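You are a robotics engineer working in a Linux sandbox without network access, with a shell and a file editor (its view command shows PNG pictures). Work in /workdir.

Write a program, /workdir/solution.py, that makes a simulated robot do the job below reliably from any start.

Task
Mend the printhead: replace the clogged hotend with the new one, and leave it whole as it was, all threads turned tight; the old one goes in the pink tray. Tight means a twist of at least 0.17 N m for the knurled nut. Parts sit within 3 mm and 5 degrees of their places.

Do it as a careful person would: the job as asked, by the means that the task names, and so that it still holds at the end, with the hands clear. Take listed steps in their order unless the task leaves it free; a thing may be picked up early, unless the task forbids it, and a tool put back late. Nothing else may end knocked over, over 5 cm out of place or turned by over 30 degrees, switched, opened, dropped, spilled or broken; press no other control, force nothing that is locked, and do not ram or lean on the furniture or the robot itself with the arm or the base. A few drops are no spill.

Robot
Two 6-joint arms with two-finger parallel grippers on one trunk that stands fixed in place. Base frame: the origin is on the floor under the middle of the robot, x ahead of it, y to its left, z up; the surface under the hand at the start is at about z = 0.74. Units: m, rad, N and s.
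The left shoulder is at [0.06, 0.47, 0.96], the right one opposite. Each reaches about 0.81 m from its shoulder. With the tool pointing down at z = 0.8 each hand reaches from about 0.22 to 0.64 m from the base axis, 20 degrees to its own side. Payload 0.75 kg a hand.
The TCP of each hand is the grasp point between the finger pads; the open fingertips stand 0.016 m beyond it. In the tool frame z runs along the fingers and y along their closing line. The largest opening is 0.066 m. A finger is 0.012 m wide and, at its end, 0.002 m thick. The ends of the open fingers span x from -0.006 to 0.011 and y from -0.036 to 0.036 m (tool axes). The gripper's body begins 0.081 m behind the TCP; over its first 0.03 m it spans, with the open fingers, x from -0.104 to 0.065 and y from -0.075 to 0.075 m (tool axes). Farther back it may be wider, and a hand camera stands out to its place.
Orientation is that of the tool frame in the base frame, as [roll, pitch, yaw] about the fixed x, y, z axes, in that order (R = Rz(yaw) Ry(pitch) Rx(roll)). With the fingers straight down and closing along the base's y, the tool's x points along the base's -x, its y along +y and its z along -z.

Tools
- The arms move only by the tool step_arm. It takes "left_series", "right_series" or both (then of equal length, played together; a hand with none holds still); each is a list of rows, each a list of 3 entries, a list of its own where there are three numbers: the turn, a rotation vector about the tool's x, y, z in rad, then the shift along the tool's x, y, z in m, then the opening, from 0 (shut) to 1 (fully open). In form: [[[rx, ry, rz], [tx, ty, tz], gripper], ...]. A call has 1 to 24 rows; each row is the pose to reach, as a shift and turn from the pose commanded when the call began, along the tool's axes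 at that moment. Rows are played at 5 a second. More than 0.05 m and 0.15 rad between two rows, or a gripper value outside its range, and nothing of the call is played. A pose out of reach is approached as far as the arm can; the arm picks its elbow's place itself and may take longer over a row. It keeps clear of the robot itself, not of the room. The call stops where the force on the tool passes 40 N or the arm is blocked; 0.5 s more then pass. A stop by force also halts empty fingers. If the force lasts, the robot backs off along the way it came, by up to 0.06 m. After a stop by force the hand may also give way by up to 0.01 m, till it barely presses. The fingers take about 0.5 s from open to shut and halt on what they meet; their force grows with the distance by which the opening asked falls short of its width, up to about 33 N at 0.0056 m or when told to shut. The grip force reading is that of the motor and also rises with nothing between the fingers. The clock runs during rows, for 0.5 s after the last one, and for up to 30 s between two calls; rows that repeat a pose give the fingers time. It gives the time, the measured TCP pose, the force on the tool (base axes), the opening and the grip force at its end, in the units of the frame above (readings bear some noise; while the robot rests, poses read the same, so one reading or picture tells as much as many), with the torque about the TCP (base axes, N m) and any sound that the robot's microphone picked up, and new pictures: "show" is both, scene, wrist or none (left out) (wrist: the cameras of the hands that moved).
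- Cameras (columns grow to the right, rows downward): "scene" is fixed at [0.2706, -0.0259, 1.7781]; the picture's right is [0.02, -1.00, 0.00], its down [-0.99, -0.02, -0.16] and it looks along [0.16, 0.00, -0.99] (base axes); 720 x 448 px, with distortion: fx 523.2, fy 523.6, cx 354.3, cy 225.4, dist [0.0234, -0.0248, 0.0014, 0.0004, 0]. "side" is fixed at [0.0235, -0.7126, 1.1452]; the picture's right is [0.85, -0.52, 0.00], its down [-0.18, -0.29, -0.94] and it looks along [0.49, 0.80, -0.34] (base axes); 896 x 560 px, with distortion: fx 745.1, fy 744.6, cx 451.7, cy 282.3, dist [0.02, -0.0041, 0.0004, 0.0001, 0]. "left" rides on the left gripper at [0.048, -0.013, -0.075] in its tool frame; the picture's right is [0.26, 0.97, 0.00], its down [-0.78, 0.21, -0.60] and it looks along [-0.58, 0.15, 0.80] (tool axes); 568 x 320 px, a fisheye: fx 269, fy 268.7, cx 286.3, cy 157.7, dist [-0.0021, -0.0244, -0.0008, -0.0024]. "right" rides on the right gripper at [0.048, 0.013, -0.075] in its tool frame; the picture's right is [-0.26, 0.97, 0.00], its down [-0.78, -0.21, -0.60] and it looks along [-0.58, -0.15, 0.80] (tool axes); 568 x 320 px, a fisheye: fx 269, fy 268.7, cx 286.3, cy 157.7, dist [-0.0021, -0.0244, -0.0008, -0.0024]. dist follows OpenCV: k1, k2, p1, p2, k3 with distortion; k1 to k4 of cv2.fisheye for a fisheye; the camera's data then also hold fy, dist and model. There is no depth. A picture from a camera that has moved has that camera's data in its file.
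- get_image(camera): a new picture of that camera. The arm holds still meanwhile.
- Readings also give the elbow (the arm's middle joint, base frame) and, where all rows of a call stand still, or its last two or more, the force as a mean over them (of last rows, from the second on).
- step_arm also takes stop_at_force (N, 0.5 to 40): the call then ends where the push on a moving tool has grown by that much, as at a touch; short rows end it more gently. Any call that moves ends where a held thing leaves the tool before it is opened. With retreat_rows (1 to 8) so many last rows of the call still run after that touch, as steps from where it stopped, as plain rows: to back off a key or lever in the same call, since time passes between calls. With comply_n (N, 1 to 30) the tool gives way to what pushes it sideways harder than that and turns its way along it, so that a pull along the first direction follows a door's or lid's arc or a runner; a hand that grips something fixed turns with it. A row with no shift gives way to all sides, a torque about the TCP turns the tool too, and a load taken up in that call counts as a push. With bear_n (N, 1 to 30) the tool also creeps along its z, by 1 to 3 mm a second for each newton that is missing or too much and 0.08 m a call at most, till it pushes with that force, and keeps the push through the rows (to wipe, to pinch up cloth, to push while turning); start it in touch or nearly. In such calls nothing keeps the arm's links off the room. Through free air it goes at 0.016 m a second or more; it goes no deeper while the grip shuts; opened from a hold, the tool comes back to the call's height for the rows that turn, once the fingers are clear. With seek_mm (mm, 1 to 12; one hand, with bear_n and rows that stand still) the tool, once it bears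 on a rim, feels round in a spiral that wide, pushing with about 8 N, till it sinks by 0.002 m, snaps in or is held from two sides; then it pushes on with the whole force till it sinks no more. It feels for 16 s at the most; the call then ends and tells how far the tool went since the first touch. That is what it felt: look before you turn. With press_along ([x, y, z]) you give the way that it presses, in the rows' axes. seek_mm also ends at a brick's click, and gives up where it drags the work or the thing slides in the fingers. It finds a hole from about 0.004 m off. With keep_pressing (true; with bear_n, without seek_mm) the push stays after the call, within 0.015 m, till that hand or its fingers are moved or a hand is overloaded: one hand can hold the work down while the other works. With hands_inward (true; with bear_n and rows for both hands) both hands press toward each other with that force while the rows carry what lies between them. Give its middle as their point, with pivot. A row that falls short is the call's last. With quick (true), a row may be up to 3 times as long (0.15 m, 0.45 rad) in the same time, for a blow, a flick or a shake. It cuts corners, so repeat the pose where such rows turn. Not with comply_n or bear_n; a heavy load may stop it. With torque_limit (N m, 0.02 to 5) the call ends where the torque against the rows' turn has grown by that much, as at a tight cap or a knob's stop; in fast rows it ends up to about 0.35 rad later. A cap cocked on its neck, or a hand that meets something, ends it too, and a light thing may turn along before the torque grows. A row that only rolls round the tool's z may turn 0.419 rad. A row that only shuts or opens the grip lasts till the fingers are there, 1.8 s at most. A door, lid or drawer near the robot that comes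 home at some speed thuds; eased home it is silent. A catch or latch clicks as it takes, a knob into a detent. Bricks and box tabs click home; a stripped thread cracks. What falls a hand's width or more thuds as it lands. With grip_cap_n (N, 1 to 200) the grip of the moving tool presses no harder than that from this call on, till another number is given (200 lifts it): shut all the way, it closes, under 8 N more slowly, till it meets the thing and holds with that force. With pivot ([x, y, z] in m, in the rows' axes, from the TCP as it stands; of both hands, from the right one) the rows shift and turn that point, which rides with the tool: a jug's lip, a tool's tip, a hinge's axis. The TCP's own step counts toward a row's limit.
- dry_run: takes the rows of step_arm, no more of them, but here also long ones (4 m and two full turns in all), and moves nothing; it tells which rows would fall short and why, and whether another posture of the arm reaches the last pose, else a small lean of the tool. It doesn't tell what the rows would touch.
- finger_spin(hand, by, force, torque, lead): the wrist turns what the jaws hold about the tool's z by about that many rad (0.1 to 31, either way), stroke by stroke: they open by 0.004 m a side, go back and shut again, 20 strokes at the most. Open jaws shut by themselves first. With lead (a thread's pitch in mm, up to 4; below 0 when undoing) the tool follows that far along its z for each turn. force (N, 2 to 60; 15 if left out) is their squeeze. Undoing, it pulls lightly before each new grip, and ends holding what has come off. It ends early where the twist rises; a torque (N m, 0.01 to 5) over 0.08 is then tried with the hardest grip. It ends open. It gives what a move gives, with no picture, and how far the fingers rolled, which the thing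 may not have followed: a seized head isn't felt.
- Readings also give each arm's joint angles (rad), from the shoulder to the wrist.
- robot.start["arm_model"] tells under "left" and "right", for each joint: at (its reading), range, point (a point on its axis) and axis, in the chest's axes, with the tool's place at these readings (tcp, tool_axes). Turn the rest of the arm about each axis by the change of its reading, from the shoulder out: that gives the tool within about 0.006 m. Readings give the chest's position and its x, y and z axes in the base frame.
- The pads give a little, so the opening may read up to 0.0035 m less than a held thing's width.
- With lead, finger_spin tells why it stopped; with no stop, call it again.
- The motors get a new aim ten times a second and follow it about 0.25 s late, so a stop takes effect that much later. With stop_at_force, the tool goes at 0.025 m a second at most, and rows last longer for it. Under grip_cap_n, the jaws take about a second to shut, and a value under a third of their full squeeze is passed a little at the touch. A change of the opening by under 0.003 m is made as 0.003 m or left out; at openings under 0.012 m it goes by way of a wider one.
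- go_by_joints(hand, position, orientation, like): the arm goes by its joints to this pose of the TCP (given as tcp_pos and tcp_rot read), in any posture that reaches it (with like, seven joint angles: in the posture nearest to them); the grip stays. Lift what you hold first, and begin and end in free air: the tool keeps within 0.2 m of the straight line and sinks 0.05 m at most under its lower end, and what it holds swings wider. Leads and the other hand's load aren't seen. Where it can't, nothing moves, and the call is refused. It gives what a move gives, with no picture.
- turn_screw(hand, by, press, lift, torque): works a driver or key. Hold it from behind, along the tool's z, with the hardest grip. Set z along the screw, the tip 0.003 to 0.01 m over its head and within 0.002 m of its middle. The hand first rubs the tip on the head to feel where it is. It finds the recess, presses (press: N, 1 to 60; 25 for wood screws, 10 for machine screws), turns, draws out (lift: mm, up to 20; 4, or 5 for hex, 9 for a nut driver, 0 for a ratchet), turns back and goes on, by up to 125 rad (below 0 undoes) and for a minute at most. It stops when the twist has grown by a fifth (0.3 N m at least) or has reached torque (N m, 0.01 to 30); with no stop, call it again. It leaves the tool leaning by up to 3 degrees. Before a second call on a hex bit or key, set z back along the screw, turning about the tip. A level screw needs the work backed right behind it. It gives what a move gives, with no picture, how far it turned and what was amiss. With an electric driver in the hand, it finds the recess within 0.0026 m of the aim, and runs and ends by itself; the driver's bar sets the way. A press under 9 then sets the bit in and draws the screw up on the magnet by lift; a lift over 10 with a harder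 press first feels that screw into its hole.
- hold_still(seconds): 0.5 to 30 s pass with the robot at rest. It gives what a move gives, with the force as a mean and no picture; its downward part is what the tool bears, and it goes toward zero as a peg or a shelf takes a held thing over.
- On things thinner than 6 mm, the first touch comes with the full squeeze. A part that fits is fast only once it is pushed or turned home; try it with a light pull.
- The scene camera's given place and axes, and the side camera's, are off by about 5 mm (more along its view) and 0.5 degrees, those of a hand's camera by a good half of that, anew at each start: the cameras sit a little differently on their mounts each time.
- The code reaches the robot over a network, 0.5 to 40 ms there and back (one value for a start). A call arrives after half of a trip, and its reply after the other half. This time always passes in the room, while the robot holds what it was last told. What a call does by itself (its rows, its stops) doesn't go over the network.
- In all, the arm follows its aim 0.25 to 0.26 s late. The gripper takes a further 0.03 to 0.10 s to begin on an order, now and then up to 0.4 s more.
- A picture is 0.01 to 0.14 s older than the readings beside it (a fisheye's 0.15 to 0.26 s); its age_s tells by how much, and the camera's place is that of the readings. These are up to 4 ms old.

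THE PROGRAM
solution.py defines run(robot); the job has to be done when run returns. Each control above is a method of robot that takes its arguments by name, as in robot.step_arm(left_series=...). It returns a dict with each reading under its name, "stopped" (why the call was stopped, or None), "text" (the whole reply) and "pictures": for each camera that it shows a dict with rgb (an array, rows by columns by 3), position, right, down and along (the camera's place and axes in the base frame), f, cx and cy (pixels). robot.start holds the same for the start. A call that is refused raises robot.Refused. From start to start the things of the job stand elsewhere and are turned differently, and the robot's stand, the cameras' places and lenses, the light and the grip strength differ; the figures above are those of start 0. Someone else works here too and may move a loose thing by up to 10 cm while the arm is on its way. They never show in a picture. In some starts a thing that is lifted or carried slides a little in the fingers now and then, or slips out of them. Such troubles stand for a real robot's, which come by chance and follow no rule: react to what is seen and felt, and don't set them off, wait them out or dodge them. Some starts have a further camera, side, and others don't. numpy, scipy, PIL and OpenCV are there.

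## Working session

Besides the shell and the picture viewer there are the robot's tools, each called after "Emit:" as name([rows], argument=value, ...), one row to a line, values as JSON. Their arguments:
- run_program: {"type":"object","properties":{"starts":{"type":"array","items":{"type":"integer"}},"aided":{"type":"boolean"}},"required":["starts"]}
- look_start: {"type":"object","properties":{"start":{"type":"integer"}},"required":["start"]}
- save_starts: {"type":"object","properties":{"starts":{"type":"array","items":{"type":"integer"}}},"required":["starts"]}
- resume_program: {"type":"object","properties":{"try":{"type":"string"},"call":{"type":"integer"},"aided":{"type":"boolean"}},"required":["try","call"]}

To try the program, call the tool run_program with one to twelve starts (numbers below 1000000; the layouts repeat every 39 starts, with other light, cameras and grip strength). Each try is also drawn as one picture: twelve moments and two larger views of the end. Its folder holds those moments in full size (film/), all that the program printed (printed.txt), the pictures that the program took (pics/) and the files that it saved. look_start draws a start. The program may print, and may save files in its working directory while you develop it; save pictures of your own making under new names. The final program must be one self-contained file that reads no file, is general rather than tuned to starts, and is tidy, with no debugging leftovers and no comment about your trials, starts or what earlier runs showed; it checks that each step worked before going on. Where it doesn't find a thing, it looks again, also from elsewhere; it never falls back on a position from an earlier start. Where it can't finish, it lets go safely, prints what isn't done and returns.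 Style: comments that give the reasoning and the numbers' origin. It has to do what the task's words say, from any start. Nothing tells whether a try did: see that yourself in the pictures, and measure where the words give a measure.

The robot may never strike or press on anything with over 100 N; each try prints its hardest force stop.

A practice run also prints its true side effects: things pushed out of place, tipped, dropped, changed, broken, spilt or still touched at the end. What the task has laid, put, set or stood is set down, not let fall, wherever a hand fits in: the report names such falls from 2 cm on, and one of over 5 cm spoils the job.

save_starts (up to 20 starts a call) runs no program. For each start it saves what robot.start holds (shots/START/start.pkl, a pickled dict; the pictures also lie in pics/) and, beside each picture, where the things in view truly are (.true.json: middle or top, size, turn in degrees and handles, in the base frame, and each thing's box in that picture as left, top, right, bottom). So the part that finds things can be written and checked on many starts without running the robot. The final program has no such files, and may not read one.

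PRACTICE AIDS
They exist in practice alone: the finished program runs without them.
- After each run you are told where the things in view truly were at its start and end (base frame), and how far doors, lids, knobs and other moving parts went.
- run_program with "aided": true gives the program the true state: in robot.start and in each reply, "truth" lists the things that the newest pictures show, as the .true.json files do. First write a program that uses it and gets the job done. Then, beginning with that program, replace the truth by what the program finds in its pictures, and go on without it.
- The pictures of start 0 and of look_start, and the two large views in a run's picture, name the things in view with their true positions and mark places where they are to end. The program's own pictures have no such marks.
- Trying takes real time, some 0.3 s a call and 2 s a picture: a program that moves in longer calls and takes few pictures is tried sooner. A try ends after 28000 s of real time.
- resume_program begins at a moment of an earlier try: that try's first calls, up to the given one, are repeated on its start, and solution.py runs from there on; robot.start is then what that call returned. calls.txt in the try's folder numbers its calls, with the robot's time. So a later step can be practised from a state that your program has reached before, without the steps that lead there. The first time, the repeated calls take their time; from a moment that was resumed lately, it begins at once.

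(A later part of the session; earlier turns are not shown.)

```bash
cd /workdir/dev; wc -l *.py; cat build; cat job.py
```

```text
   198 arm.py
    95 dbg.py
     4 ed.py
   212 geom.py
   799 job.py
    57 ksim.py
    17 lib.py
   120 models.py
    10 st.py
    20 sv.py
     9 t2.py
    26 t3.py
     3 t5.py
    27 t6.py
    31 t7.py
    26 t8.py
    12 t9.py
    14 tn.py
     8 tq.py
   101 track.py
     8 tw.py
    60 util.py
   565 world.py
    34 x_stress.py
  2456 total
#!/bin/sh
# usage: dev/build ["python settings"]
cd /workdir; cat dev/geom.py dev/track.py dev/models.py dev/arm.py dev/world.py dev/job.py dev/dbg.py > solution.py; echo "$1" >> solution.py; python3 -m py_compile solution.py


# ---------------------------------------------------------------- the job

STROKE = rad(316)               # of the last joint, which ends at 175 degrees either way
RISE = PITCH * STROKE / (2 * np.pi)
TALLEST = 76.                   # the head with its cover on


class Job(World):

    def __init__(self, robot):
        super().__init__(robot)
        self.first_place = self.work_place = self.head.T     # of the head
        self.blocked = []           # places on the board where setting something down has failed
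        self.friction = .06         # N m, in the left wrist's twist reading
        self.snapped = False        # whether the cover was heard to snap in

    # ------------------------------------------------------------ moving

    def travel(self, hand, goal, opening=None):
        """Up, across above everything on the way, and down to the goal."""
        start, load = hand.T, hand.load
        carried = np.vstack([[(0, -35, TIP), (0, 35, TIP)]] + ([apply(load.local, load.shape.corners)] if load else []))
        hang = max(-(np.vstack([carried, GRIPPER_BODY.corners]) @ T[2, :3]).min() for T in (start, goal))
        a, way = start[:2, 3], (goal - start)[:2, 3]
        # A load is carried low, so that it wouldn't fall far. An empty hand keeps above all
        # things, wherever someone may have put them.
        top = BOARD_TOP + (8 if load or norm(way) < 25 else TALLEST - 8)
        wide = 150 if max(start[2, 2], goal[2, 2]) > -.8 else norm(carried[:, :2], axis=1).max() + 15
        for shape, T in self.obstacles(load, self.board):
            X = apply(T, shape.points[::4])
            beside = X[:, :2] - a - np.clip((X[:, :2] - a) @ way / (way @ way + 1e-9), 0, 1)[:, None] * way
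            top = np.max(X[norm(beside, axis=1) < wide, 2], initial=top)
        level = top + hang + (14 if load else 22)
        if start[2, 3] < level - 3:
            hand.go(raised(start, level - start[2, 3]))
        if goal[2, 3] < level - 3:
            hand.go(raised(goal, level - goal[2, 3]), opening)
        hand.go(goal, opening)

    def rest(self, hand):
        """Out of the overhead camera's view and of the other hand's way, high above the board's end."""
        T = pose((330, 480 if hand is self.left else -480, 1000)) @ upright(0)
        if norm(hand.miss(T)[:3]) > 40:
            self.travel(hand, T)

    def back_off(self, hand):
        """Off the work: up, and back along the fingers if they lean."""
        if hand.T[2, 3] < BOARD_TOP + 130:
            hand.go(raised(hand.T @ pose((0, 0, -15)), 15), step=8, free=False)
            if hand.T[2, 2] > -.85:
                hand.go(hand.T @ pose((0, 0, -80)))

    # ------------------------------------------------------------ looking

    def look(self, hand, doubts=()):
        """Take the hand's bearings, check what it holds, and look at the things named; gives what was seen."""
        wanted = {hand.load: loose(1.2, .03)} if hand.load and hand.load.holder is hand else {}
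        wanted.update(doubts)
        marks = {t: t.local for t in self.placed() if t.holder in (None, self.head) and t not in (self.head, self.board, *wanted)}
        doubts = {**{t: lying(.7, .01) if t.holder else lying(2, .02) for t in marks}, **wanted, self.board: lying(0, 0)}
        if not self.head.lost:
            doubts[self.head] = doubts.pop(self.head, lying(1.5, .015))
        self.pic = self.picture(hand)
        seen = self.observe(hand, self.pic, doubts, wanted)
        # The other things serve as landmarks, but a glimpse of them is not worth keeping.
        for thing, local in marks.items():
            thing.local = local
        return seen

    def view(self, hand, at, height):
        """A pose within reach, about so high above the board, from which the hand's camera looks down on a place."""
        toward = (hand.shoulder - at)[:2]
        # The camera is on the shoulder's side and looks outward past the fingertips, 22 degrees
        # off the tool's axis; leaning toward the shoulder brings the wrist nearer still.
        ahead = (height + 75) * np.tan(rad(22)) - 48
        for lean in (0, 10, 20, 30, 40):
            T = (flat(at[0], at[1], BOARD_TOP) @ upright(np.arctan2(toward[1], toward[0]) + np.pi)
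                 @ pose(rv=(0, -rad(lean), 0)) @ pose((ahead, 0, -height)))
            if hand.stretch(T) < REACH - 10:
                break
        return T

    def survey(self):
        """Find the head and its board from overhead, or else with the left hand's camera."""
        self.rest(self.left)
        self.rest(self.right)
        for eye in (self.overhead, self.left):
            if eye is self.left:
                self.left.go(self.view(eye, AHEAD, 280))
            self.head.lost = self.board.lost = True
            if self.search(eye, self.picture(eye), self.head, AHEAD, 350):
                # The head stands in the middle of its board.
                self.board.T, self.board.lost = self.head.T, False
                pic = self.picture(eye)
                if self.board in self.observe(eye, pic, {self.head: lying(6, .06), self.board: lying(10, .03)}):
                    break
        else:
            self.head.lost = self.board.lost = True
            raise Trouble('the printhead was not found')
        self.first_place = self.work_place = self.head.T
        for thing in (self.tray, self.new):
            self.search(eye, pic, thing, self.board.T[:3, 3], 380, share=.25)

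    def find(self, hand, thing):
        """Look for a lost thing: where it was last, where the overhead camera sees it, then all along the board."""
        def near(at):
            T = self.view(hand, at, 165 if thing in (self.head, self.tray) else 105)
            if hand.strain(T) > 1:
                return False
            self.travel(hand, T, None if hand.load else WIDEST)
            self.look(hand)
            return self.search(hand, self.pic, thing, at, 150)

        def from_overhead():
            self.rest(self.left)
            self.rest(self.right)
            eye = self.overhead
            eye.blur(loose(1.5, .002))
            pic = self.picture(eye)
            self.observe(eye, pic, {t: lying(0, 0) for t in (self.head, self.board) if not t.lost})
            found = self.search(eye, pic, thing, self.board.T[:3, 3], 400, share=.25)
            thing.lose()
            return found and near(thing.middle()[:3, 3])
        before = thing.T
        thing.lose()
        if not (near(thing.middle()[:3, 3]) or from_overhead()
                or any(near(apply(self.board.T, (x, y, 0))) for x in range(-280, 281, 140) for y in (-70, 70))):
            raise Trouble('the %s was not found' % thing.name)
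        if thing.seat is not None:
            self.in_seat(thing)
        elif thing is self.head:
            # Where someone else has put it is its place from now on.
            self.first_place = thing.T @ inv(before) @ self.first_place

    def take_bearings(self, hand):
        """A hand's readings and the overhead camera disagree by up to 3 cm: the head shows by how much."""
        if not self.head.lost:
            self.travel(hand, self.view(hand, self.head.T[:3, 3], 165), WIDEST)
        if self.head.lost or self.head not in self.look(hand, {self.head: lying(3, .02)}):
            self.find(hand, self.head)

    def see(self, hand, thing):
        """Look at a thing near the fingers; it must be there, or somewhere in the picture."""
        if thing.holder is self.head:
            if self.head not in self.look(hand):
                raise Trouble('the printhead is not where it was')
        elif thing not in self.look(hand, {thing: thing.doubt(4)}):
            thing.lose()
            if not self.search(hand, self.pic, thing, thing.middle()[:3, 3], 130):
                self.find(hand, thing)

    def off_seat(self, thing):
        return twist(inv(self.head.T @ thing.seat) @ thing.T)

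    def in_seat(self, thing):
        """Whether a part sits in its place (a nut: anywhere on its stud). If so, it rides with the head."""
        off, height, tilt = self.off_seat(thing), 0., rad(5)
        note('seat', thing.name, off)
        if thing in self.nuts:
            height, tilt = np.clip(off[2], 0, THREAD), rad(9)
            off[2:] = off[2] - height, tilt_of(thing.T), 0, 0
        if norm(off[:3]) > 2.8 or norm(off[3:]) > tilt:
            return False
        thing.holder, thing.local = self.head, raised(thing.seat, height)
        return True

    def on_head(self, thing):
        return (np.abs(apply(inv(self.head.T), thing.middle()[:3, 3])[:2]) < 95).all()

    # ------------------------------------------------------------ picking up and setting down

    def awkward(self, hand, T, opening, obstacles):
        """0 for a pose that is within easy reach and leaves the gripper room."""
        effort = hand.effort(T)
        return effort + (max(0, 2.5 - self.clearance(T, opening, obstacles)) / 3 if effort < 2 else 0)

    def best_hold(self, hand, thing, holds, gape, goals):
        """The first of the holds that does here and at one of the goals."""
        def cost(rank):
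            T = thing.T @ holds[rank]
            here = hand.effort(T) if thing.holder is self.head else self.awkward(hand, T, gape, self.obstacles(thing))
            there = min((hand.effort(goal @ holds[rank]) for goal in goals), default=0)
            # A nut is round: let the camera look toward the head.
            liking = T[:3, 0] @ unit((self.head.T - thing.T)[:3, 3]) + 1 if thing in self.nuts else rank // 2 + .3 * (rank % 2)
            return here + there + .12 * liking
        return holds[min(range(len(holds)), key=cost)]

    def approach(self, hand, thing, holds, gape, goals=()):
        """Bring the open fingers round a thing. Tells whether it still lay as it was thought to."""
        grip = self.best_hold(hand, thing, holds, gape, goals)
        above = grip @ pose((0, 0, -48))
        self.travel(hand, thing.T @ above, gape)
        self.see(hand, thing)
        # Where the fingers have little room, look once more just above the thing.
        for back in (17, 0) if thing in (self.old, self.new) else (0,):
            off = hand.miss(thing.T @ above)
            if norm(np.cross(off[:3], hand.T[:3, 2])) > 18 or norm(off[3:]) > .25:
                return False
            hand.go(thing.T @ grip @ pose((0, 0, -back)), step=12)
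            self.see(hand, thing)
            miss = hand.miss(thing.T @ grip @ pose((0, 0, -back)))
            # A finger that has landed on the thing would drag it over if it crept sideways.
            if norm(miss[:3]) > 11 or norm(miss[:2]) > 8 or miss[2] < -6:
                self.back_off(hand)
                return False
            hand.settle(thing.T @ grip @ pose((0, 0, -back)), 1.3)
        return True

    def reach_for(self, hand, thing, goals=(), holds=None):
        for _ in range(5):
            if thing.lost:
                self.find(hand, thing)
            if tilt_of(thing.T) > rad(55):
                self.tip_over(hand, thing)
            elif self.approach(hand, thing, holds or thing.holds, thing.gape + 3 * (not self.on_head(thing)), goals):
                return
        raise Trouble('the %s is not lying still' % thing.name)

    def pick(self, hand, thing, goals=(), holds=None):
        """Take a thing, and lift it slowly and straight off its guides or the board."""
        self.reach_for(hand, thing, goals, holds)
        height = thing.entry + 10 if self.on_head(thing) else 12
        hand.take(thing, thing.width)
        hand.go(raised(hand.T, height), step=5, free=False)

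    def tip_over(self, hand, thing):
        """Turn a thing that lies on its side so far that it falls flat when it is let go on the board."""
        if thing.tipping is None:
            raise Trouble('the %s lies on its side' % thing.name)
        holds, width, turn = thing.tipping
        if not self.approach(hand, thing, [inv(thing.rests[1]) @ T for T in holds], width + 9):
            return
        hand.take(thing, width)
        hand.go(raised(hand.T, 15), step=5, free=False)
        self.look(hand)
        turned, long = hand.T @ pose(rv=turn) @ thing.local, np.argmax(thing.high - thing.low)
        lie = flat(0, 0, 0, long * np.pi / 2 - np.arctan2(turned[1, long], turned[0, long])) @ turned
        lie[:3, 3] += np.r_[(thing.shape.centre - apply(lie, thing.shape.centre))[:2], -apply(lie, thing.shape.corners)[:, 2].min()]
        places = [(T @ lie, lack + .02 * norm((T - thing.T)[:2, 3]) + max(0, hand.stretch(T @ thing.holds[0]) - EASY_REACH))
                  for T, lack in self.free_places(thing, rad(np.arange(0, 360, 45)))]
        T = self.best_place(hand, places)
        self.travel(hand, raised(T, 15) @ inv(thing.local))
        self.look(hand)
        hand.go(raised(T, 1) @ inv(thing.local), step=5, free=False)
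        hand.release(width + 12)
        thing.lose()
        self.back_off(hand)

    def put(self, hand, T):
        """Set what the hand holds down at the pose T."""
        thing = hand.load
        # If this goes wrong, the next try is made elsewhere.
        self.blocked.append(T)
        self.travel(hand, raised(T, 20) @ inv(thing.local))
        self.look(hand)
        # The arm gives by about 2 mm before its weight is off the thing.
        hand.go(raised(T, -2) @ inv(thing.local), step=4, free=False)
        if (thing.T - T)[2, 3] > 1.5:
            hand.go(raised(T, -5) @ inv(thing.local), step=3, free=False)
        note('down', twist(inv(T) @ thing.T), hand.force, deg(hand.lead()))
        # The height is known to about 5 mm, and the flattest part is 9 mm thick.
        if (thing.T - T)[2, 3] > 7:
            raise Trouble('something lies where the %s was to go' % thing.name)
        self.blocked.pop()
        hand.release(thing.gape + 3)
        thing.T = T @ flat(*twist(inv(T) @ thing.T)[:2])
        hand.go(raised(hand.T, 26), step=15)
        self.see(hand, thing)

    def free_places(self, thing, turns):
        """Poses on the board for a thing, with how much room (mm) each lacks for it and for the fingers."""
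        boxes = [(self.board.T, (x - a, y - b), (x + a, y + b), 14) for x, y, a, b, _ in RIBS]
        boxes.append((self.work_place, self.head.low, self.head.high, 27))
        boxes += [(T, (-30, -30), (30, 30), 45) for T in self.blocked]
        for other in self.placed():
            if other.holder is None and other not in (thing, self.board):
< truncated lines 308-520 >
...    if norm((place - head.T)[:2, 3]) < 8 and abs(yaw_of(inv(place) @ head.T)) < rad(6):
                return
            self.reach_for(hand, bar, [place @ bar.seat])
            hand.take(bar, bar.width, fixed=True)
            grip = inv(head.T) @ hand.T
            # Pushed outward, the soft arm also bears down, and the head would wedge. Aiming 14 mm
            # too high takes most of its weight instead, if a nut holds the bar.
            lift = 14 * any(nut.holder is head for nut in self.nuts)
            hand.go(raised(hand.T, lift), step=4, free=False)
            goal = raised(place @ grip, lift)
            hand.go(goal, step=4, free=False)
            # The arm trails under the head's friction: ask for as much again as is lacking.
            hand.go(pose(hand.miss(goal)[:3] * (1, 1, 0)) @ goal, step=3, free=False)
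            note('carried', hand.miss(place @ grip), hand.force)
            hand.go(pose(-hand.miss(goal)[:3] * (1, 1, 0)) @ place @ grip, step=3, free=False)
            hand.press(0)
            T = hand.T @ inv(grip)
            head.T = flat(*T[:2, 3], BOARD_TOP, yaw_of(T))
            hand.release(bar.gape)
            hand.go(raised(hand.T, 30), step=12)
            if head not in self.look(hand, {head: lying(3, .04)}):
                raise Trouble('the printhead is not where it was drawn')
            note('slid', twist(inv(place) @ head.T))

    def height(self, nut):
        return nut.local[2, 3] - nut.seat[2, 3]

    def set_height(self, nut, height):
        nut.holder, nut.local = self.head, raised(nut.seat, np.clip(height, 0, THREAD))

    def about(self, nut):
        """The hold on a nut that leaves the left hand rolled as it is."""
        T = nut.T @ nut.holds[0]
        return T @ flat(0, 0, 0, yaw_of(inv(T) @ self.left.T))

    def regrip(self, nut, sense, measure):
        """Wind the open hand to where a stroke of this sense begins, and grip the nut; `measure` its height first."""
        hand = self.left
        # A roll shakes the other joints toward their commands, so these must not lead.
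        hand.press(0)
        hand.check(hand.roll(hand.q[5] - sense * STROKE / 2))
        if measure:
            seen = self.look(hand, {nut: np.array([.8, .8, 1.2, 0, 0, 0]), self.head: lying(2, .04)})
            note('nut', nut.local[:3, 3], 'head', twist(inv(self.first_place) @ self.head.T))
            if self.head not in seen or nut not in seen or not self.in_seat(nut):
                nut.lose()
                raise Trouble('the %s is not seen on its stud' % nut.name)
        T = self.about(nut)
        miss = hand.miss(T, (0, 0, TIP))
        note('regrip', miss)
        if norm(miss[:2]) > 7:
            raise Trouble('the fingers have strayed from the %s' % nut.name)
        if norm(miss[:3]) > 2.5 or norm(miss[3:]) > rad(1.5):
            hand.go(T, step=5)
        hand.settle(T, 1.2, tries=3)
        hand.take(nut, nut.width, fixed=True)

    def loosen(self):
        """Break a nut loose. If the twist doesn't fall off, the light head turns along: press it down harder."""
        hand = self.left
        for force in (4, 10, 16):
            hand.press(force)
            hand.check(hand.roll(-rad(24), rad(3)))
            note('loosen', force, hand.torque, deg(hand.lead()[5]), hand.force)
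            if abs(hand.torque) < .22:
                return
            hand.check(hand.roll(rad(22), rad(3)))
        raise Trouble('a nut does not come loose')

    def unscrew(self, nut):
        """Stroke by stroke till the nut is seen to be at the thread's end; then one more, and lift it."""
        hand = self.left
        self.plan_work_place()
        self.slide_head(self.work_place)
        self.reach_for(hand, nut)
        for stroke in range(13):
            measure = stroke == 1 or self.height(nut) > THREAD - 1.2
            self.regrip(nut, -1, measure)
            last = self.height(nut) > THREAD - (.7 if stroke < 8 else 1.5)
            if stroke == 0:
                self.loosen()
            # A slight pull lets the hand rise with the nut.
            hand.press(-.5)
            hand.check(hand.roll(hand.q[5] - STROKE / 2))
            self.set_height(nut, self.height(nut) + RISE)
            if last:
                before = hand.T
                nut.hand_to(hand)
                hand.go(raised(before, 10), step=3, free=False)
                seen = self.look(hand)
                note('lifted', self.off_seat(nut))
                if self.head in seen and self.off_seat(nut)[2] > THREAD + 2.5:
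                    hand.go(raised(before, 18), step=5, free=False)
                    return
                hand.go(before, step=3, free=False)
                self.set_height(nut, THREAD - RISE)
            hand.press(0)
            hand.release(nut.gape)
        raise Trouble('the %s does not come off' % nut.name)

    def tighten(self, force):
        """A slow stroke, pressing the head down with a force. Gives the highest twist reached, if the nut has seated."""
        hand = self.left
        while hand.q[5] > rad(5) - STROKE / 2:
            hand.press(force)
            if hand.roll(min(rad(69), hand.q[5] + STROKE / 2), rad(3), torque_limit=.1):
                self.friction += .2 * (-hand.torque - self.friction)
                note('slow', deg(hand.q[5]), deg(hand.lead()[5]), hand.torque)
                continue
            hand.check(True)
            note('stop', deg(hand.q[5]), hand.torque)
            hand.press(force)
            peak = self.wind_up()
            if peak > .09:
                return peak
        return 0.

    def wind_up(self):
        """Turn a nut on in small steps, up to a twist of 0.28 N m, well over the 0.17 that are asked.

        The motor's twist is noisy, but the joint's lag is not: the readings give the level and the
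        lag the course. The joint's own friction is taken off. Where the pads slip, the twist rises
        and falls with the knurl, about every 23 degrees, so two such periods are tried.
        """
        hand, lags, readings, peak = self.left, [], [], 0.
        while peak < .28 and len(lags) < (24 if peak > .09 else 6) and hand.q[5] > -rad(170):
            hand.check(hand.roll(rad(2)))
            lags.append(-hand.lead()[5] * STIFFNESS[5])
            readings.append(-hand.torque - self.friction)
            peak = max(lags) - np.mean(lags) + np.mean(readings) - .03 / np.sqrt(len(lags))
            note('tight', deg(hand.q[5]), deg(hand.lead()[5]), hand.torque, peak, hand.force)
        return peak

    def screw_on(self, nut):
        hand = self.left
        if nut.lost:
            self.find(hand, nut)
        if nut.holder is self.head:
            self.reach_for(hand, nut)
        else:
            self.plan_work_place()
            self.slide_head(self.work_place)
            self.insert(nut, THREAD)
            hand.press(0)
            hand.release(nut.gape)
            self.set_height(nut, THREAD)
            # If the nut had turned in the fingers, the hand leans now.
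            if norm(hand.miss(self.about(nut))[3:]) > rad(3):
                hand.go(self.about(nut), step=5)
        slow = 0
        for stroke in range(12):
            # A fast stroke can't be stopped in time, so it is made only well short of the seat.
            self.regrip(nut, 1, stroke in (0, 2) or self.height(nut) < 2.4)
            if self.height(nut) > 2:
                hand.press(3 if self.height(nut) > THREAD - 1.5 else .5)
                hand.check(hand.roll(STROKE))
            elif self.tighten(3 + 3 * min(slow // 2, 4)) > (.22 if slow < 4 else .19):
                hand.press(0)
                hand.release(nut.gape)
                self.set_height(nut, 0)
                hand.go(raised(hand.T, 20), step=12)
                if nut not in self.look(hand, {nut: loose(1.2, .02), self.head: lying(2, .04)}) or not self.in_seat(nut) or self.height(nut) > 2:
                    raise Trouble('the %s is tight, but not down on the bar' % nut.name)
                return self.set_height(nut, 0)
            else:
                slow += 1
            self.set_height(nut, self.height(nut) - RISE)
            hand.press(0)
            hand.release(nut.gape)
        raise Trouble('the %s does not come tight' % nut.name)

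    # ------------------------------------------------------------ the hotends

    def check_new(self):
        """See closely how the new hotend lies, and lay it flat while the board has room for that."""
        self.take_bearings(self.left)
        for _ in range(4):
            self.find(self.left, self.new)
            if tilt_of(self.new.T) < rad(55):
                return
            self.tip_over(self.left, self.new)
        raise Trouble('the new hotend does not lie flat')

    def tray_places(self):
        toward = unit((self.right.shoulder - self.tray.T[:3, 3]) * (1, 1, 0))
        return [(pose(toward * shift) @ self.tray.T @ flat(0, 0, 4, rad(a)) @ flat(*-self.old.shape.centre[:2]), shift / 10)
                for shift in (0, 14) for a in range(0, 360, 30)]

    def meetings(self, grips):
        """Places on the board for the clogged hotend that both hands reach; `grips` are the left one's, with costs."""
        def beyond(hand, T, grip):
            lean = np.arccos(-grip[2, 2])
            return max(0, hand.stretch(T @ grip) - REACH + 20) + 8 * lean
        # With its length across the robot's front, each hand can lean toward its own shoulder.
        for T, lack in self.free_places(self.old, rad([60, 90, 120, 240, 270, 300]) - yaw_of(self.board.T)):
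            if lack < 12 and abs(T[1, 3]) < 130:
                far = min(beyond(self.right, T, grip) for grip in self.old.holds[::2])
                yield from ((T, grip, lack + far + beyond(self.left, T, grip) + cost) for grip, cost in grips)

    def plan_meeting(self):
        """The best of those places, and the left hand's grip for it."""
        old, left, right = self.old, self.left, self.right
        grips = [(grip, 60 * left.effort(old.T @ grip)) for grip in old.holds]
        obstacles = self.obstacles(old)

        def cost(option):
            T, grip, cost = option
            return cost + 30 * (self.awkward(left, T @ grip, old.gape + 3, obstacles)
                                + min(self.awkward(right, T @ other, old.gape + 3, obstacles) for other in old.holds))
        options = sorted(self.meetings(grips), key=lambda option: option[2])[:240:6]
        if not options:
            raise Trouble('there is no place that both hands reach')
        note('meeting', cost(min(options, key=cost)), twist(inv(self.board.T) @ min(options, key=cost)[0]))
        return min(options, key=cost)[:2]

    def old_to_tray(self):
        """The tray is beyond the left hand's reach: it lays the clogged hotend where the right one can take it."""
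        left, right, old = self.left, self.right, self.old
        if old.lost:
            self.rest(left if old.T[1, 3] < 0 else right)
            self.find(right if old.T[1, 3] < 0 else left, old)
        if self.on_head(old) or old.T[1, 3] > 160 or min(right.strain(old.T @ grip) for grip in old.holds) > 1:
            self.rest(right)
            place, grip = self.plan_meeting()
            self.pick(left, old, holds=[grip])
            self.look(left)
            self.put(left, place)
        self.rest(left)
        if self.tray.lost:
            self.find(right, self.tray)
        if not self.in_tray():
            self.pick(right, old, [T for T, _ in self.tray_places()[::2]])
            self.travel(right, self.view(right, self.tray.T[:3, 3], 100))
            self.see(right, self.tray)
            self.put(right, self.best_place(right, [(T, cost + abs(yaw_of(inv(old.T) @ T))) for T, cost in self.tray_places()]))
        if not self.in_tray():
            raise Trouble('the clogged hotend is not in the tray')
        self.rest(right)

    def in_tray(self):
        return (np.abs(apply(inv(self.tray.T) @ self.old.T, self.old.shape.corners)) < (58, 56, 32)).all()

    # ------------------------------------------------------------ the whole

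    def finish(self):
        self.take_bearings(self.left)
        self.rest(self.left)
        self.rest(self.right)

    def steps(self):
        return [('find the printhead', self.survey),
                ('find the new hotend', self.check_new),
                *[('take the %s off' % part.name, partial(self.take_off, part)) for part in (self.cover, self.duct, *self.nuts, self.bar)],
                ('lay the clogged hotend in the tray', self.old_to_tray),
                *[('put the %s in' % part.name, partial(self.put_on, part)) for part in (self.new, self.bar)],
                *[('tighten the %s' % nut.name, partial(self.screw_on, nut)) for nut in self.nuts],
                ('slide the head back to its place', lambda: self.slide_head(self.first_place)),
                ('put the fan duct on', partial(self.put_on, self.duct)),
                ('snap the cover on', self.cover_on),
                ('take the hands clear', self.finish)]

    def free_hands(self):
        """Leave a part that is on its guides there, set any other down, and get off the work."""
        for hand in (self.left, self.right):
            thing = hand.load
            if thing is not None:
                off = self.off_seat(thing)
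                if thing.holder is self.head or (norm(off[:2]) < 4 and off[2] < thing.entry - 2):
                    hand.press(0)
                    hand.release(thing.gape)
                    thing.lost = thing.holder is not self.head
            self.back_off(hand)
        for hand in (self.right, self.left):
            if hand.load is not None:
                self.park(hand)
            if hand is self.right:
                self.rest(hand)

    def attempt(self, step):
        """Do a step; after trouble, free the hands, take new bearings and go on from what is seen."""
        for again in range(8):
            try:
                if again and not self.board.lost:
                    self.free_hands()
                    self.take_bearings(self.left)
                return step()
            except Exception as error:      # also a refused call, or a fit that fails on an odd picture
                trouble = error
                note('!!', trouble, '' if isinstance(error, Trouble) else traceback.format_exc())
        raise trouble

    def give_up(self):
        for _ in range(3):
            with suppress(Exception):
                self.free_hands()
                return self.rest(self.left)


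def run(robot):
    job = Job(robot)
    steps = job.steps()
    for i, (_, step) in enumerate(steps):
        try:
            job.attempt(step)
        except Exception as trouble:
            job.give_up()
            print('Stopped, because %s. Not done: %s.' % (trouble, '; '.join(what for what, _ in steps[i:])))
            return
    print('The printhead is mended.')
```

```bash
cd /workdir/dev; sed -n 300,525p job.py
```

```text
        grip, obstacles = inv(thing.local), self.obstacles(thing)
        places = [(T, cost + max(0, hand.stretch(T @ grip) - REACH + 10)) for T, cost in places]
        for T, cost in sorted(places, key=lambda place: place[1])[:500]:
            if cost > least:
                break
            cost += 30 * self.awkward(hand, T @ grip, thing.gape + 3, obstacles)
            if cost < least:
                best, least = T, cost
        if best is None:
            raise Trouble('there is no room for the %s' % thing.name)
        note('place', thing.name, least, twist(inv(self.board.T) @ best))
        return best

    def park(self, hand):
        """Set what the hand holds aside on the board: near the head, and turned no more than need be."""
        thing = hand.load
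        self.look(hand)
        turn = yaw_of(inv(self.board.T) @ thing.T)
        # The board's right half is kept free for handing the clogged hotend over.
        places = [(T, lack + .03 * norm((T - self.head.T)[:2, 3]) + 2 * abs(yaw_of(inv(thing.T) @ T))
                   + (hand is self.left) * max(0, (inv(self.head.T) @ T)[0, 3] + 60))
                  for T, lack in self.free_places(thing, turn + rad([0, 90, -90]))]
        self.put(hand, self.best_place(hand, places))

    # ------------------------------------------------------------ taking off and putting on

    def take_off(self, thing):
        hand = self.left
        if thing.lost:
            self.find(hand, thing)
        if thing.holder is self.head and thing is self.cover:
            self.pull_cover()
        elif thing.holder is self.head and thing in self.nuts:
            self.unscrew(thing)
        elif self.on_head(thing):
            self.pick(hand, thing)
        if hand.load is not None:
            self.plan_work_place()
            self.park(hand)

    def insert(self, thing, home=0.):
        """Fetch a part and bring it down over its guides, till it is `home` above its seat."""
        hand = self.left

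        def aim(height):
            return self.head.T @ raised(thing.seat, height) @ inv(thing.local)

        def look():
            if not {self.head, thing} <= set(self.look(hand)):
                raise Trouble('the %s or its seat is not seen well enough' % thing.name)

        def entered():
            note('insert', self.off_seat(thing))
            return self.off_seat(thing)[2] < max(thing.entry - 3, home + .5)
        self.pick(hand, thing, [self.head.T @ thing.seat])
        self.travel(hand, aim(thing.entry + 20))
        look()
        for _ in range(6):
            if self.awkward(hand, aim(home), thing.gape, self.obstacles(*self.parts, self.new)) > 1.9:
                raise Trouble('the %s has turned too far in the fingers' % thing.name)
            hand.go(aim(thing.entry + 4), step=8)
            look()
            hand.settle(aim(thing.entry + 3), .6, thing.local[:3, 3], height=1.5, tries=6)
            hand.go(aim(max(thing.entry - 6, home - 2)), step=2.5, free=False)
            if not entered():
                # The guides leave about 1 mm of play, and a stretched arm may stray by 3 on the way down.
                hand.feel(hand.miss(aim(home), thing.local[:3, 3])[:2], 3.5)
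                if not entered():
                    continue
            if thing.entry - home > 6:
                hand.go(aim(home - 2), step=4, free=False)
            look()
            off = self.off_seat(thing)
            note('inserted', off)
            if off[2] < home + 2.3 and norm(off[:2]) < 3.2 and tilt_of(thing.T) < rad(6):
                return
        raise Trouble('the %s does not go into its place' % thing.name)

    def let_go_in_place(self, thing):
        """Let go of a part, and see from above that it sits in its place."""
        hand = self.left
        hand.press(0)
        hand.release(thing.gape)
        hand.go(raised(hand.T, 24), step=12)
        seen = self.look(hand, {thing: loose(1.5, .04)})
        if self.head not in seen or thing not in seen or not self.in_seat(thing):
            thing.lose()
            if not (self.head in seen and self.search(hand, self.pic, thing, self.head.T[:3, 3], 100) and self.in_seat(thing)):
                raise Trouble('the %s does not sit in its place' % thing.name)

    def put_on(self, thing):
        if thing.lost:
            self.find(self.left, thing)
        if thing.holder is not self.head:
            self.insert(thing)
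            self.let_go_in_place(thing)

    # ------------------------------------------------------------ the cover

    def hold_head_down(self, pull):
        """Press on a free corner of the head's block with the shut right hand, clear of the left one at `pull`."""
        hand = self.right
        others = self.obstacles(self.head) + [(shape, raised(pull, z)) for z in (0, 30)
                                              for shape in (finger_shape(self.cover.gape), GRIPPER_BODY)]

        def stance(bearing, lean, roll, up=0., back=0.):
            return (self.head.T @ flat(49, -38, 28 + up, rad(bearing)) @ pose(rv=(0, rad(lean), 0))
                    @ upright(np.pi - rad(roll)) @ pose((-3.3, 0, -TIP - back)))

        def cost(angles):
            T = stance(*angles)
            return hand.strain(T) + max(0, 12 - self.clearance(T, 0., others)) / 8 + angles[1] / 100
        angles = min(product((-30, -45, -60, -75), (38, 45, 52, 60), (-90, -45, 0)), key=cost)
        note('stance', angles, cost(angles))
        # Shut fingers hide half of the picture, so the looks are taken with open ones, from a little way off.
        self.travel(hand, stance(*angles, 40, 60), WIDEST)
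        self.see(hand, self.duct)
        hand.go(stance(*angles, 22, 25), 40, step=15)
        self.see(hand, self.duct)
        hand.set_fingers(0)
        hand.go(stance(*angles, 6), step=10)
        hand.settle(stance(*angles, 5), 2.)
        hand.go(stance(*angles, -3), step=3, free=False)
        for force in (10, 20):
            hand.press(force)

    def pull_cover(self):
        """The cover's snaps hold up to 25 N and the head weighs about 11 N, so the other hand holds that down."""
        hand, cover = self.left, self.cover
        self.travel(hand, self.view(hand, apply(self.head.T, (-200, 0, 0)), 190))
        self.take_bearings(self.right)
        # The left hand leans away from the right one.
        grip = hold((12, 0, 33.5), 180, 25)
        self.hold_head_down(cover.T @ grip)
        self.reach_for(hand, cover, holds=[grip])
        hand.take(cover, cover.width)
        before, hand.sounds = hand.T, []
        for force in range(4, 33, 3):
            if force == 16 and self.right.force[2] < 30:
                self.right.press(25)
            hand.press(-force)
            note('pull', force, hand.force, hand.T[2, 3] - before[2, 3], self.right.force)
            if hand.sounds or hand.T[2, 3] > before[2, 3] + 14:
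                break
        # Its tabs still drag in their slots, so that the arm trails by up to 10 mm.
        for height in (20, 30):
            hand.go(raised(before, height), step=4, free=False)
            seen = self.look(hand, {cover: loose(2, .07)})
            note('lift', hand.force, hand.T[2, 3] - before[2, 3], self.off_seat(cover))
            if {self.head, cover} <= set(seen) and self.off_seat(cover)[2] > 8:
                break
        else:
            hand.go(before, step=5, free=False)
            raise Trouble('the cover does not come off')
        hand.go(raised(before, 32), step=8)
        self.back_off(self.right)
        self.rest(self.right)

    def cover_on(self):
        """Unpressed, the cover rests about 3 mm above its seat: push harder till it is heard to snap."""
        hand, cover = self.left, self.cover
        if cover.lost:
            self.find(hand, cover)
        hand.sounds = []
        if cover.holder is self.head:
            self.reach_for(hand, cover)
            hand.take(cover, cover.width)
        else:
            self.insert(cover, 2.)
        for force in range(3, 31, 3):
            pushed = hand.push((0, 0, -force), (3.3, 0, TIP))
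            self.snapped |= any('snap' in sound for sound in hand.sounds)
            note('press', force, hand.force, self.off_seat(cover))
            if not pushed or hand.force[2] > (20 if self.snapped else 35):
                break
        self.let_go_in_place(cover)
        if not self.snapped:
            raise Trouble('the cover has not snapped in')

    # ------------------------------------------------------------ the nuts

    def plan_work_place(self):
        """Where the head has to stand for the left hand to be upright over both nuts."""
        over = max(self.left.stretch(self.head.T @ nut.seat @ nut.holds[0]) for nut in self.nuts) - REACH
        toward = unit((self.left.shoulder - self.head.T[:3, 3]) * (1, 1, 0))
        self.work_place = pose(toward * (over + 5 if over > 8 else 0)) @ self.head.T

    def slide_head(self, place):
        """Draw the head along the board by its bar, which sits on the studs."""
        hand, bar, head = self.left, self.bar, self.head
        for _ in range(3):
            if norm((place - head.T)[:2, 3]) < 8 and abs(yaw_of(inv(place) @ head.T)) < rad(6):
                return
            self.reach_for(hand, bar, [place @ bar.seat])
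            hand.take(bar, bar.width, fixed=True)
            grip = inv(head.T) @ hand.T
            # Pushed outward, the soft arm also bears down, and the head would wedge. Aiming 14 mm
            # too high takes most of its weight instead, if a nut holds the bar.
            lift = 14 * any(nut.holder is head for nut in self.nuts)
            hand.go(raised(hand.T, lift), step=4, free=False)
            goal = raised(place @ grip, lift)
            hand.go(goal, step=4, free=False)
            # The arm trails under the head's friction: ask for as much again as is lacking.
            hand.go(pose(hand.miss(goal)[:3] * (1, 1, 0)) @ goal, step=3, free=False)
            note('carried', hand.miss(place @ grip), hand.force)
            hand.go(pose(-hand.miss(goal)[:3] * (1, 1, 0)) @ place @ grip, step=3, free=False)
            hand.press(0)
            T = hand.T @ inv(grip)
            head.T = flat(*T[:2, 3], BOARD_TOP, yaw_of(T))
            hand.release(bar.gape)
            hand.go(raised(hand.T, 30), step=12)
            if head not in self.look(hand, {head: lying(3, .04)}):
                raise Trouble('the printhead is not where it was drawn')
            note('slid', twist(inv(place) @ head.T))

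    def height(self, nut):
        return nut.local[2, 3] - nut.seat[2, 3]

    def set_height(self, nut, height):
        nut.holder, nut.local = self.head, raised(nut.seat, np.clip(height, 0, THREAD))

    def about(self, nut):
        """The hold on a nut that leaves the left hand rolled as it is."""
        T = nut.T @ nut.holds[0]
        return T @ flat(0, 0, 0, yaw_of(inv(T) @ self.left.T))
```

```bash
cd /workdir/dev; sed -n 1,300p world.py
```

```text
# ---------------------------------------------------------------- what is where

class Trouble(Exception):
    """A step didn't work out; it may be tried again."""


def lying(shift, turn):
    """Doubt (mm, rad) in the pose of a thing that lies flat."""
    return np.array([shift, shift, 0, 0, 0, turn])


def loose(shift, turn):
    return np.repeat([shift, turn], 3)


def hold(at, yaw, lean=0., off=3.3):
    """Tool pose with the fingertips at a point; their middle lies 3.3 mm off the tool's axis."""
    return pose(at) @ upright(rad(yaw)) @ pose(rv=(0, rad(lean), 0)) @ pose((-off, 0, -TIP))


class Thing:
    """A rigid thing. It lies loose, or rides with its holder: a hand, or the head."""

    def __init__(self, name, shape, seat=None, entry=0., width=0., gape=0., holds=()):
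        """A part has a seat on the head, meets its guides `entry` above it, and is gripped across
        `width`, with the fingers coming open to `gape`, in one of the tool poses `holds`."""
        self.name, self.shape, self.seat, self.entry = name, shape, seat, entry
        self.width, self.gape, self.holds = width, gape, holds
        self.holder, self.local, self.lost = None, flat(0, 0, BOARD_TOP), True
        self.low, self.high = shape.corners.min(0), shape.corners.max(0)
        self.looks = [shape]            # bare metal is light or dark, as what it mirrors
        self.rests = [np.eye(4)]        # the ways in which it can lie
        self.tipping = None             # how to tip it off its side: holds, width, turn of the tool
        self.period = None              # the step by which its slots or fins repeat

    @property
    def T(self):
        return self.local if self.holder is None else self.holder.T @ self.local

    @T.setter
    def T(self, T):
        self.local = T if self.holder is None else inv(self.holder.T) @ T

    def hand_to(self, holder):
        T = self.T
        self.holder = holder
        self.T = T

    def lose(self):
        self.hand_to(None)
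        self.lost = True

    def middle(self):
        return pose(apply(self.T, self.shape.centre))

    def move(self, step):
        """Shift the thing and turn it about its middle (base axes)."""
        self.T = self.middle() @ untwist(step) @ inv(self.middle()) @ self.T

    def doubt(self, shift):
        """A thing that is known to lie flat keeps its height and stays level."""
        return lying(shift, shift / 70) if tilt_of(self.T) < 1e-3 else loose(.7 * shift, shift / 50)


def erring(T, error):
    """A pose, shifted and turned on the spot (base axes)."""
    E = pose(T[:3, 3] + error[:3], error[3:])
    E[:3, :3] = E[:3, :3] @ T[:3, :3]
    return E


class Eye:
    """A camera whose true pose is its read pose and an error, which its pictures reveal.

    The error is `effect` times some unknown causes, kept in a Kalman filter. The last six of
    them are a plain shift and turn.
    """

    def __init__(self, robot, name, read, doubts):
        self.robot, self.name, self.read = robot, name, read
        self.mount, self.gain = np.eye(4), np.ones(3)
        self.causes, self.spread = np.zeros(len(doubts)), np.diag(doubts) ** 2

    effect = np.eye(6)

    @property
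    def T(self):
        return erring(self.read, self.effect @ self.causes)

    @property
    def cov(self):
        return self.effect @ self.spread @ self.effect.T

    @property
    def camera(self):
        return self.T @ self.mount

    def miss(self, T, at=(0, 0, 0)):
        """What the point `at` lacks to where T puts it, and the turn that is lacking (base axes)."""
        return np.r_[apply(T, at) - apply(self.T, at), twist(T @ inv(self.T))[3:]]

    def blur(self, doubt):
        self.spread = self.spread + np.diag(np.r_[np.zeros(len(self.spread) - 6), doubt]) ** 2

    def assume(self, T):
        self.causes = self.causes + np.r_[np.zeros(len(self.causes) - 6), self.miss(T)]

    def learn(self, T, cov):
        gain = self.spread @ self.effect.T @ inv(self.cov)
        self.causes = self.causes + gain @ self.miss(T)
        self.spread = self.spread - gain @ (self.cov - cov) @ gain.T
        self.assume(T)

    def picture(self):
        return Picture(self.robot.get_image(camera=self.name)['pictures'][self.name])


class Hand(Arm, Eye):
    """An arm with its camera, moved in the terms of what the cameras see."""

    def __init__(self, robot, side):
        Arm.__init__(self, robot, side)
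        # Its causes of error: the whole room seems shifted (by the overhead camera's own error), and
        # each joint reads off by up to some degrees, most of all at the wrist.
        Eye.__init__(self, robot, side, self.read, np.r_[loose(10, .01), .01, .012, .02, .04, .03, .04, loose(1, .005)])
        self.load, self.width, self.last = None, 0., self.read.copy()
        self.find_mount(Picture(robot.start['pictures'][side]))

    def take_in(self, reply):
        Arm.take_in(self, reply)
        self.effect = self.effect_at(self.q)

    def effect_at(self, q):
        T, J = self.forward(q)
        room = np.eye(6)
        room[:3, 3:] = np.cross(np.eye(3), T[:3, 3] - AHEAD).T
        return np.hstack([room, J / loose(1, 200)[:, None], np.eye(6)])

    def find_mount(self, pic):
        """The camera sits up to some 9 mm off its given place: the fingers in its picture tell where."""
        T = inv(pic.read) @ self.read
        backdrop = Shape([box(-900, 900, -900, 900, 200, 210, STEEL, edges=False)])
        fingers = finger_shape(round(self.opening, 1))
        edges = Edges(pic, [(fingers, T), (backdrop, T)], 0, 100)
        shifts = np.mgrid[-5:5.1, -5:5.1, -10.5:11:1.5].reshape(3, -1).T
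        px = pic.project(apply(T, edges.X)[None] + shifts[:, None])
        out = 3 * np.sign(edges.after - edges.before)[:, :1] * edges.across
        contrast = np.clip((pic.colours(px + out) - pic.colours(px - out)).mean(2), 0, 50).mean(1)
        first = pose(shifts[contrast.argmax()]) @ T
        fit = Fit(pic, [(fingers, first), (backdrop, T)], {0: 5}, [([0], np.eye(4), np.diag(loose(2, .003)) ** 2)])
        note('mount', self.side, fit.share[0], (untwist(fit.steps[0]) @ first - T)[:3, 3])
        self.mount = inv(untwist(fit.steps[0]) @ first if fit.share[0] > .4 else T)

    def picture(self):
        # What the filter's causes don't explain (the gears' play, the links' give) is about a
        # millimetre and a quarter of a degree, and more after a long way.
        way, angle = norm(twist(inv(self.last) @ self.read).reshape(2, 3), axis=1)
        swing = norm((self.last - self.read)[:3, 2])
        self.blur(loose(.6 + .008 * way + .3 * angle + 1.5 * swing, .005 + 3e-5 * way + .002 * angle + .006 * swing))
        self.last = self.read.copy()
        return Eye.picture(self)

    def as_read(self, T):
        return erring(T, -self.effect @ self.causes)

    def stretch(self, T):
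        return norm(apply(self.as_read(T), self.wrist) - self.shoulder)

    def strain(self, T):
        """0 for a pose that the arm takes with ease, 1 at the limit of its reach or of a joint."""
        if self.stretch(T) > 604:
            return 2. + (self.stretch(T) - 604) / 20
        q = self.joints_for(self.as_read(T))
        room = np.minimum(q - self.limits[:, 0], self.limits[:, 1] - q).min()
        return max(0., (self.stretch(T) - REACH) / 20, 1 - (room - rad(4)) / rad(12))

    def effort(self, T):
        """The strain, and a little for a nearly straight arm, which comes to rest up to 1 cm off its aim."""
        return self.strain(T) + max(0., self.stretch(T) - EASY_REACH) / 120

    def check(self, done):
        if self.load is not None and self.opening < self.width - 4:
            thing, self.load = self.load, None
            thing.lose()
            raise Trouble('the %s slipped out of the fingers' % thing.name)
        if not done:
            raise Trouble('the %s arm was stopped: %s' % (self.side, self.reply['stopped'] or 'out of reach'))

    def go(self, T, opening=None, step=30., free=True):
        """In a straight line; `free` is false where the hand may meet something."""
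        if self.stretch(T) > 610:
            raise Trouble('a place is out of the %s arm\'s reach' % self.side)
        goal = erring(T, -self.effect_at(self.joints_for(self.as_read(T))) @ self.causes)
        self.check(self.follow(self.path(goal, step), opening, free))

    def settle(self, T, within, at=(0, 0, TIP), height=2., tries=4):
        """Creep till the point `at` is so many mm from its aim, sideways and in height.

        After so many tries, twice that is good enough.
        """
        weights = np.array([1, 1, within / height, .2, .2, .25])
        for slack in [1] * tries + [2] * 3:
            miss = self.miss(T, at) / slack
            if norm(miss * loose(1, 200) * weights) < 1.3 * within + .3 and norm(miss[:2]) < within:
                return
            self.check(self.nudge(miss * slack, self.read[:3, :3] @ np.asarray(at, float), weights))

    def feel(self, about, radius):
        """Lead the fingertips round a spiral, about a point so far beside them.

        Only the wrist's joints turn for this: the shoulder and the elbow would stick and jump.
        """
        wrist = apply(self.command, self.wrist)
        lever = apply(self.command, (0, 0, TIP)) - wrist
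        shares = np.r_[np.linspace(0, 1, 21), 0]
        shifts = [np.r_[about + radius * s * np.array([np.cos(6 * np.pi * s), np.sin(6 * np.pi * s)]), 0] for s in shares]
        self.check(self.send([pose(wrist, np.cross(lever, shift) / (lever @ lever)) @ pose(-wrist) @ self.command for shift in shifts]))

    def press(self, force, at=(3.3, 0, TIP)):
        """Push down with the fingertips (below 0: pull up; 0: let the joints rest)."""
        self.check(self.push((0, 0, -force), at))

    def set_fingers(self, opening):
        self.check(self.send([self.command], opening))

    def take(self, thing, width, fixed=False):
        """Shut the fingers on a thing; unless it is fixed, it rides with the hand from now on."""
        before = self.opening
        self.set_fingers(0)
        # The pads give, so the opening may read up to 3.5 mm less than the width.
        if not width - 4 < self.opening < width + 4.5:
            closed = self.opening
            self.set_fingers(before)
            thing.lose()
            raise Trouble('the fingers closed to %.0f mm on the %s' % (closed, thing.name))
        self.load, self.width = thing, self.opening
        if not fixed:
            thing.hand_to(self)

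    def release(self, opening):
        if self.load.holder is self:
            self.load.hand_to(None)
        self.load = None
        self.set_fingers(opening)


def tint(colours):
    """Hue (two numbers) and brightness against the bare board's; glare and shade leave the hue alone."""
    a, b = np.sqrt(colours + 10), np.sqrt(np.array(GREY_BLUE) + 10.)
    hue = (unit(a) - unit(b)) @ np.array([[5, -5, 0], [3, 3, -6.]]).T
    return np.dstack([hue, 2.5 * np.log(norm(a, axis=-1) / norm(b))])


def softened(tints):
    """Strong tints scaled down, so that a thing's pale parts count nearly as much as its bold ones."""
    return tints / np.sqrt(1 + np.sum(tints ** 2, 2, keepdims=True) / .5 ** 2)


Match = namedtuple('Match', 'merit share look T')


class World:
    """The things of the job, kept up to date by fitting their shapes to the pictures."""

    def __init__(self, robot):
        self.left, self.right = Hand(robot, 'left'), Hand(robot, 'right')
        # The board's place in the overhead camera's picture is the reference for all else, so
        # that only this camera's height and tilt are in doubt.
        self.overhead = Eye(robot, 'scene', Picture(robot.start['pictures']['scene']).read, np.array([.1, .1, 6, .003, .003, 1e-4]))
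        self.board, self.tray = Thing('board', board_shape()), Thing('tray', tray_shape())
        self.head = Thing('printhead', head_shape())
        self.cover = Thing('cover', cover_shape(), flat(0, 0, 29), 6.7, 42.6, 60,
                           [hold((0, 0, 33.5), a, lean) for lean in (0, 15, -15) for a in (180, 0)])
        self.cover.period = (7.5, 0, 0)
        self.duct = Thing('fan duct', duct_shape(), flat(0, -43, 44), 12.3, 29.6, 42,
                          [hold((0, 0, 7.5), a, lean) for lean in (0, 15, -15) for a in (180, 0)])
        self.bar = Thing('clamp bar', bar_shape(), flat(0, 0, 44), 20, 18, 32,
                         [hold((0, 0, 3 + abs(lean) / 15), a, lean) for lean in (0, 15, -15) for a in (180, 0)])
        # On its narrow side, the bar falls over by itself from a tilt of 27 degrees on.
        self.bar.rests.append(pose((0, 4.5, 9), (np.pi / 2, 0, 0)))
        self.bar.tipping = [hold((0, 0, 10), a) for a in (0, 180)], 9, rad([38, 0, 0])
        # A nut is held on the tool's axis, to be turned about it.
        round_holds = [hold((0, 0, 4.5), a, off=0) for a in range(0, 360, 30)]
        self.nuts = [Thing(name, nut_shape(BRASS, KNURL), flat(34 * i, 0, 53), 11, 24.4, 35, round_holds)
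                     for name, i in zip(('left nut', 'right nut'), SIDES)]
        for nut in self.nuts:
            nut.looks += [nut_shape(OCHRE, OCHRE), nut_shape(BRONZE, BRONZE)]
        # The fingertips stay above the pocket's rim, and the open fingers just fit between the studs.
        by_heatsink = (flat(0, 0, 28), 5.3, 21.8, 32, [hold((0, -4, 8), a, lean) for lean in (0, 15, -15, 28, -28) for a in (90, 270)])
        goo = [rod(1, -34, 4.5, 14.4, 14.6, GOO, edges=False)]
        self.old = Thing('clogged hotend', hotend_shape(SOOT, CHAR, SOOT, SOOT, goo), *by_heatsink)
        self.new = Thing('new hotend', hotend_shape(SILVER, DARK, BLUE, BRASS), *by_heatsink)
        self.new.looks.append(hotend_shape(SLATE, BLACK, BLUE, BRASS))
        for hotend in (self.old, self.new):
            hotend.period = (0, 3.46, 0)
            # On its side it is taken by the heatsink's ends, above the throat. The gripper clears
            # the board at leans from 30 degrees (toward its paddle) to 50 (toward its camera).
            hotend.rests.append(pose((-8, 0, 10.9), (0, np.pi / 2, 0)))
```

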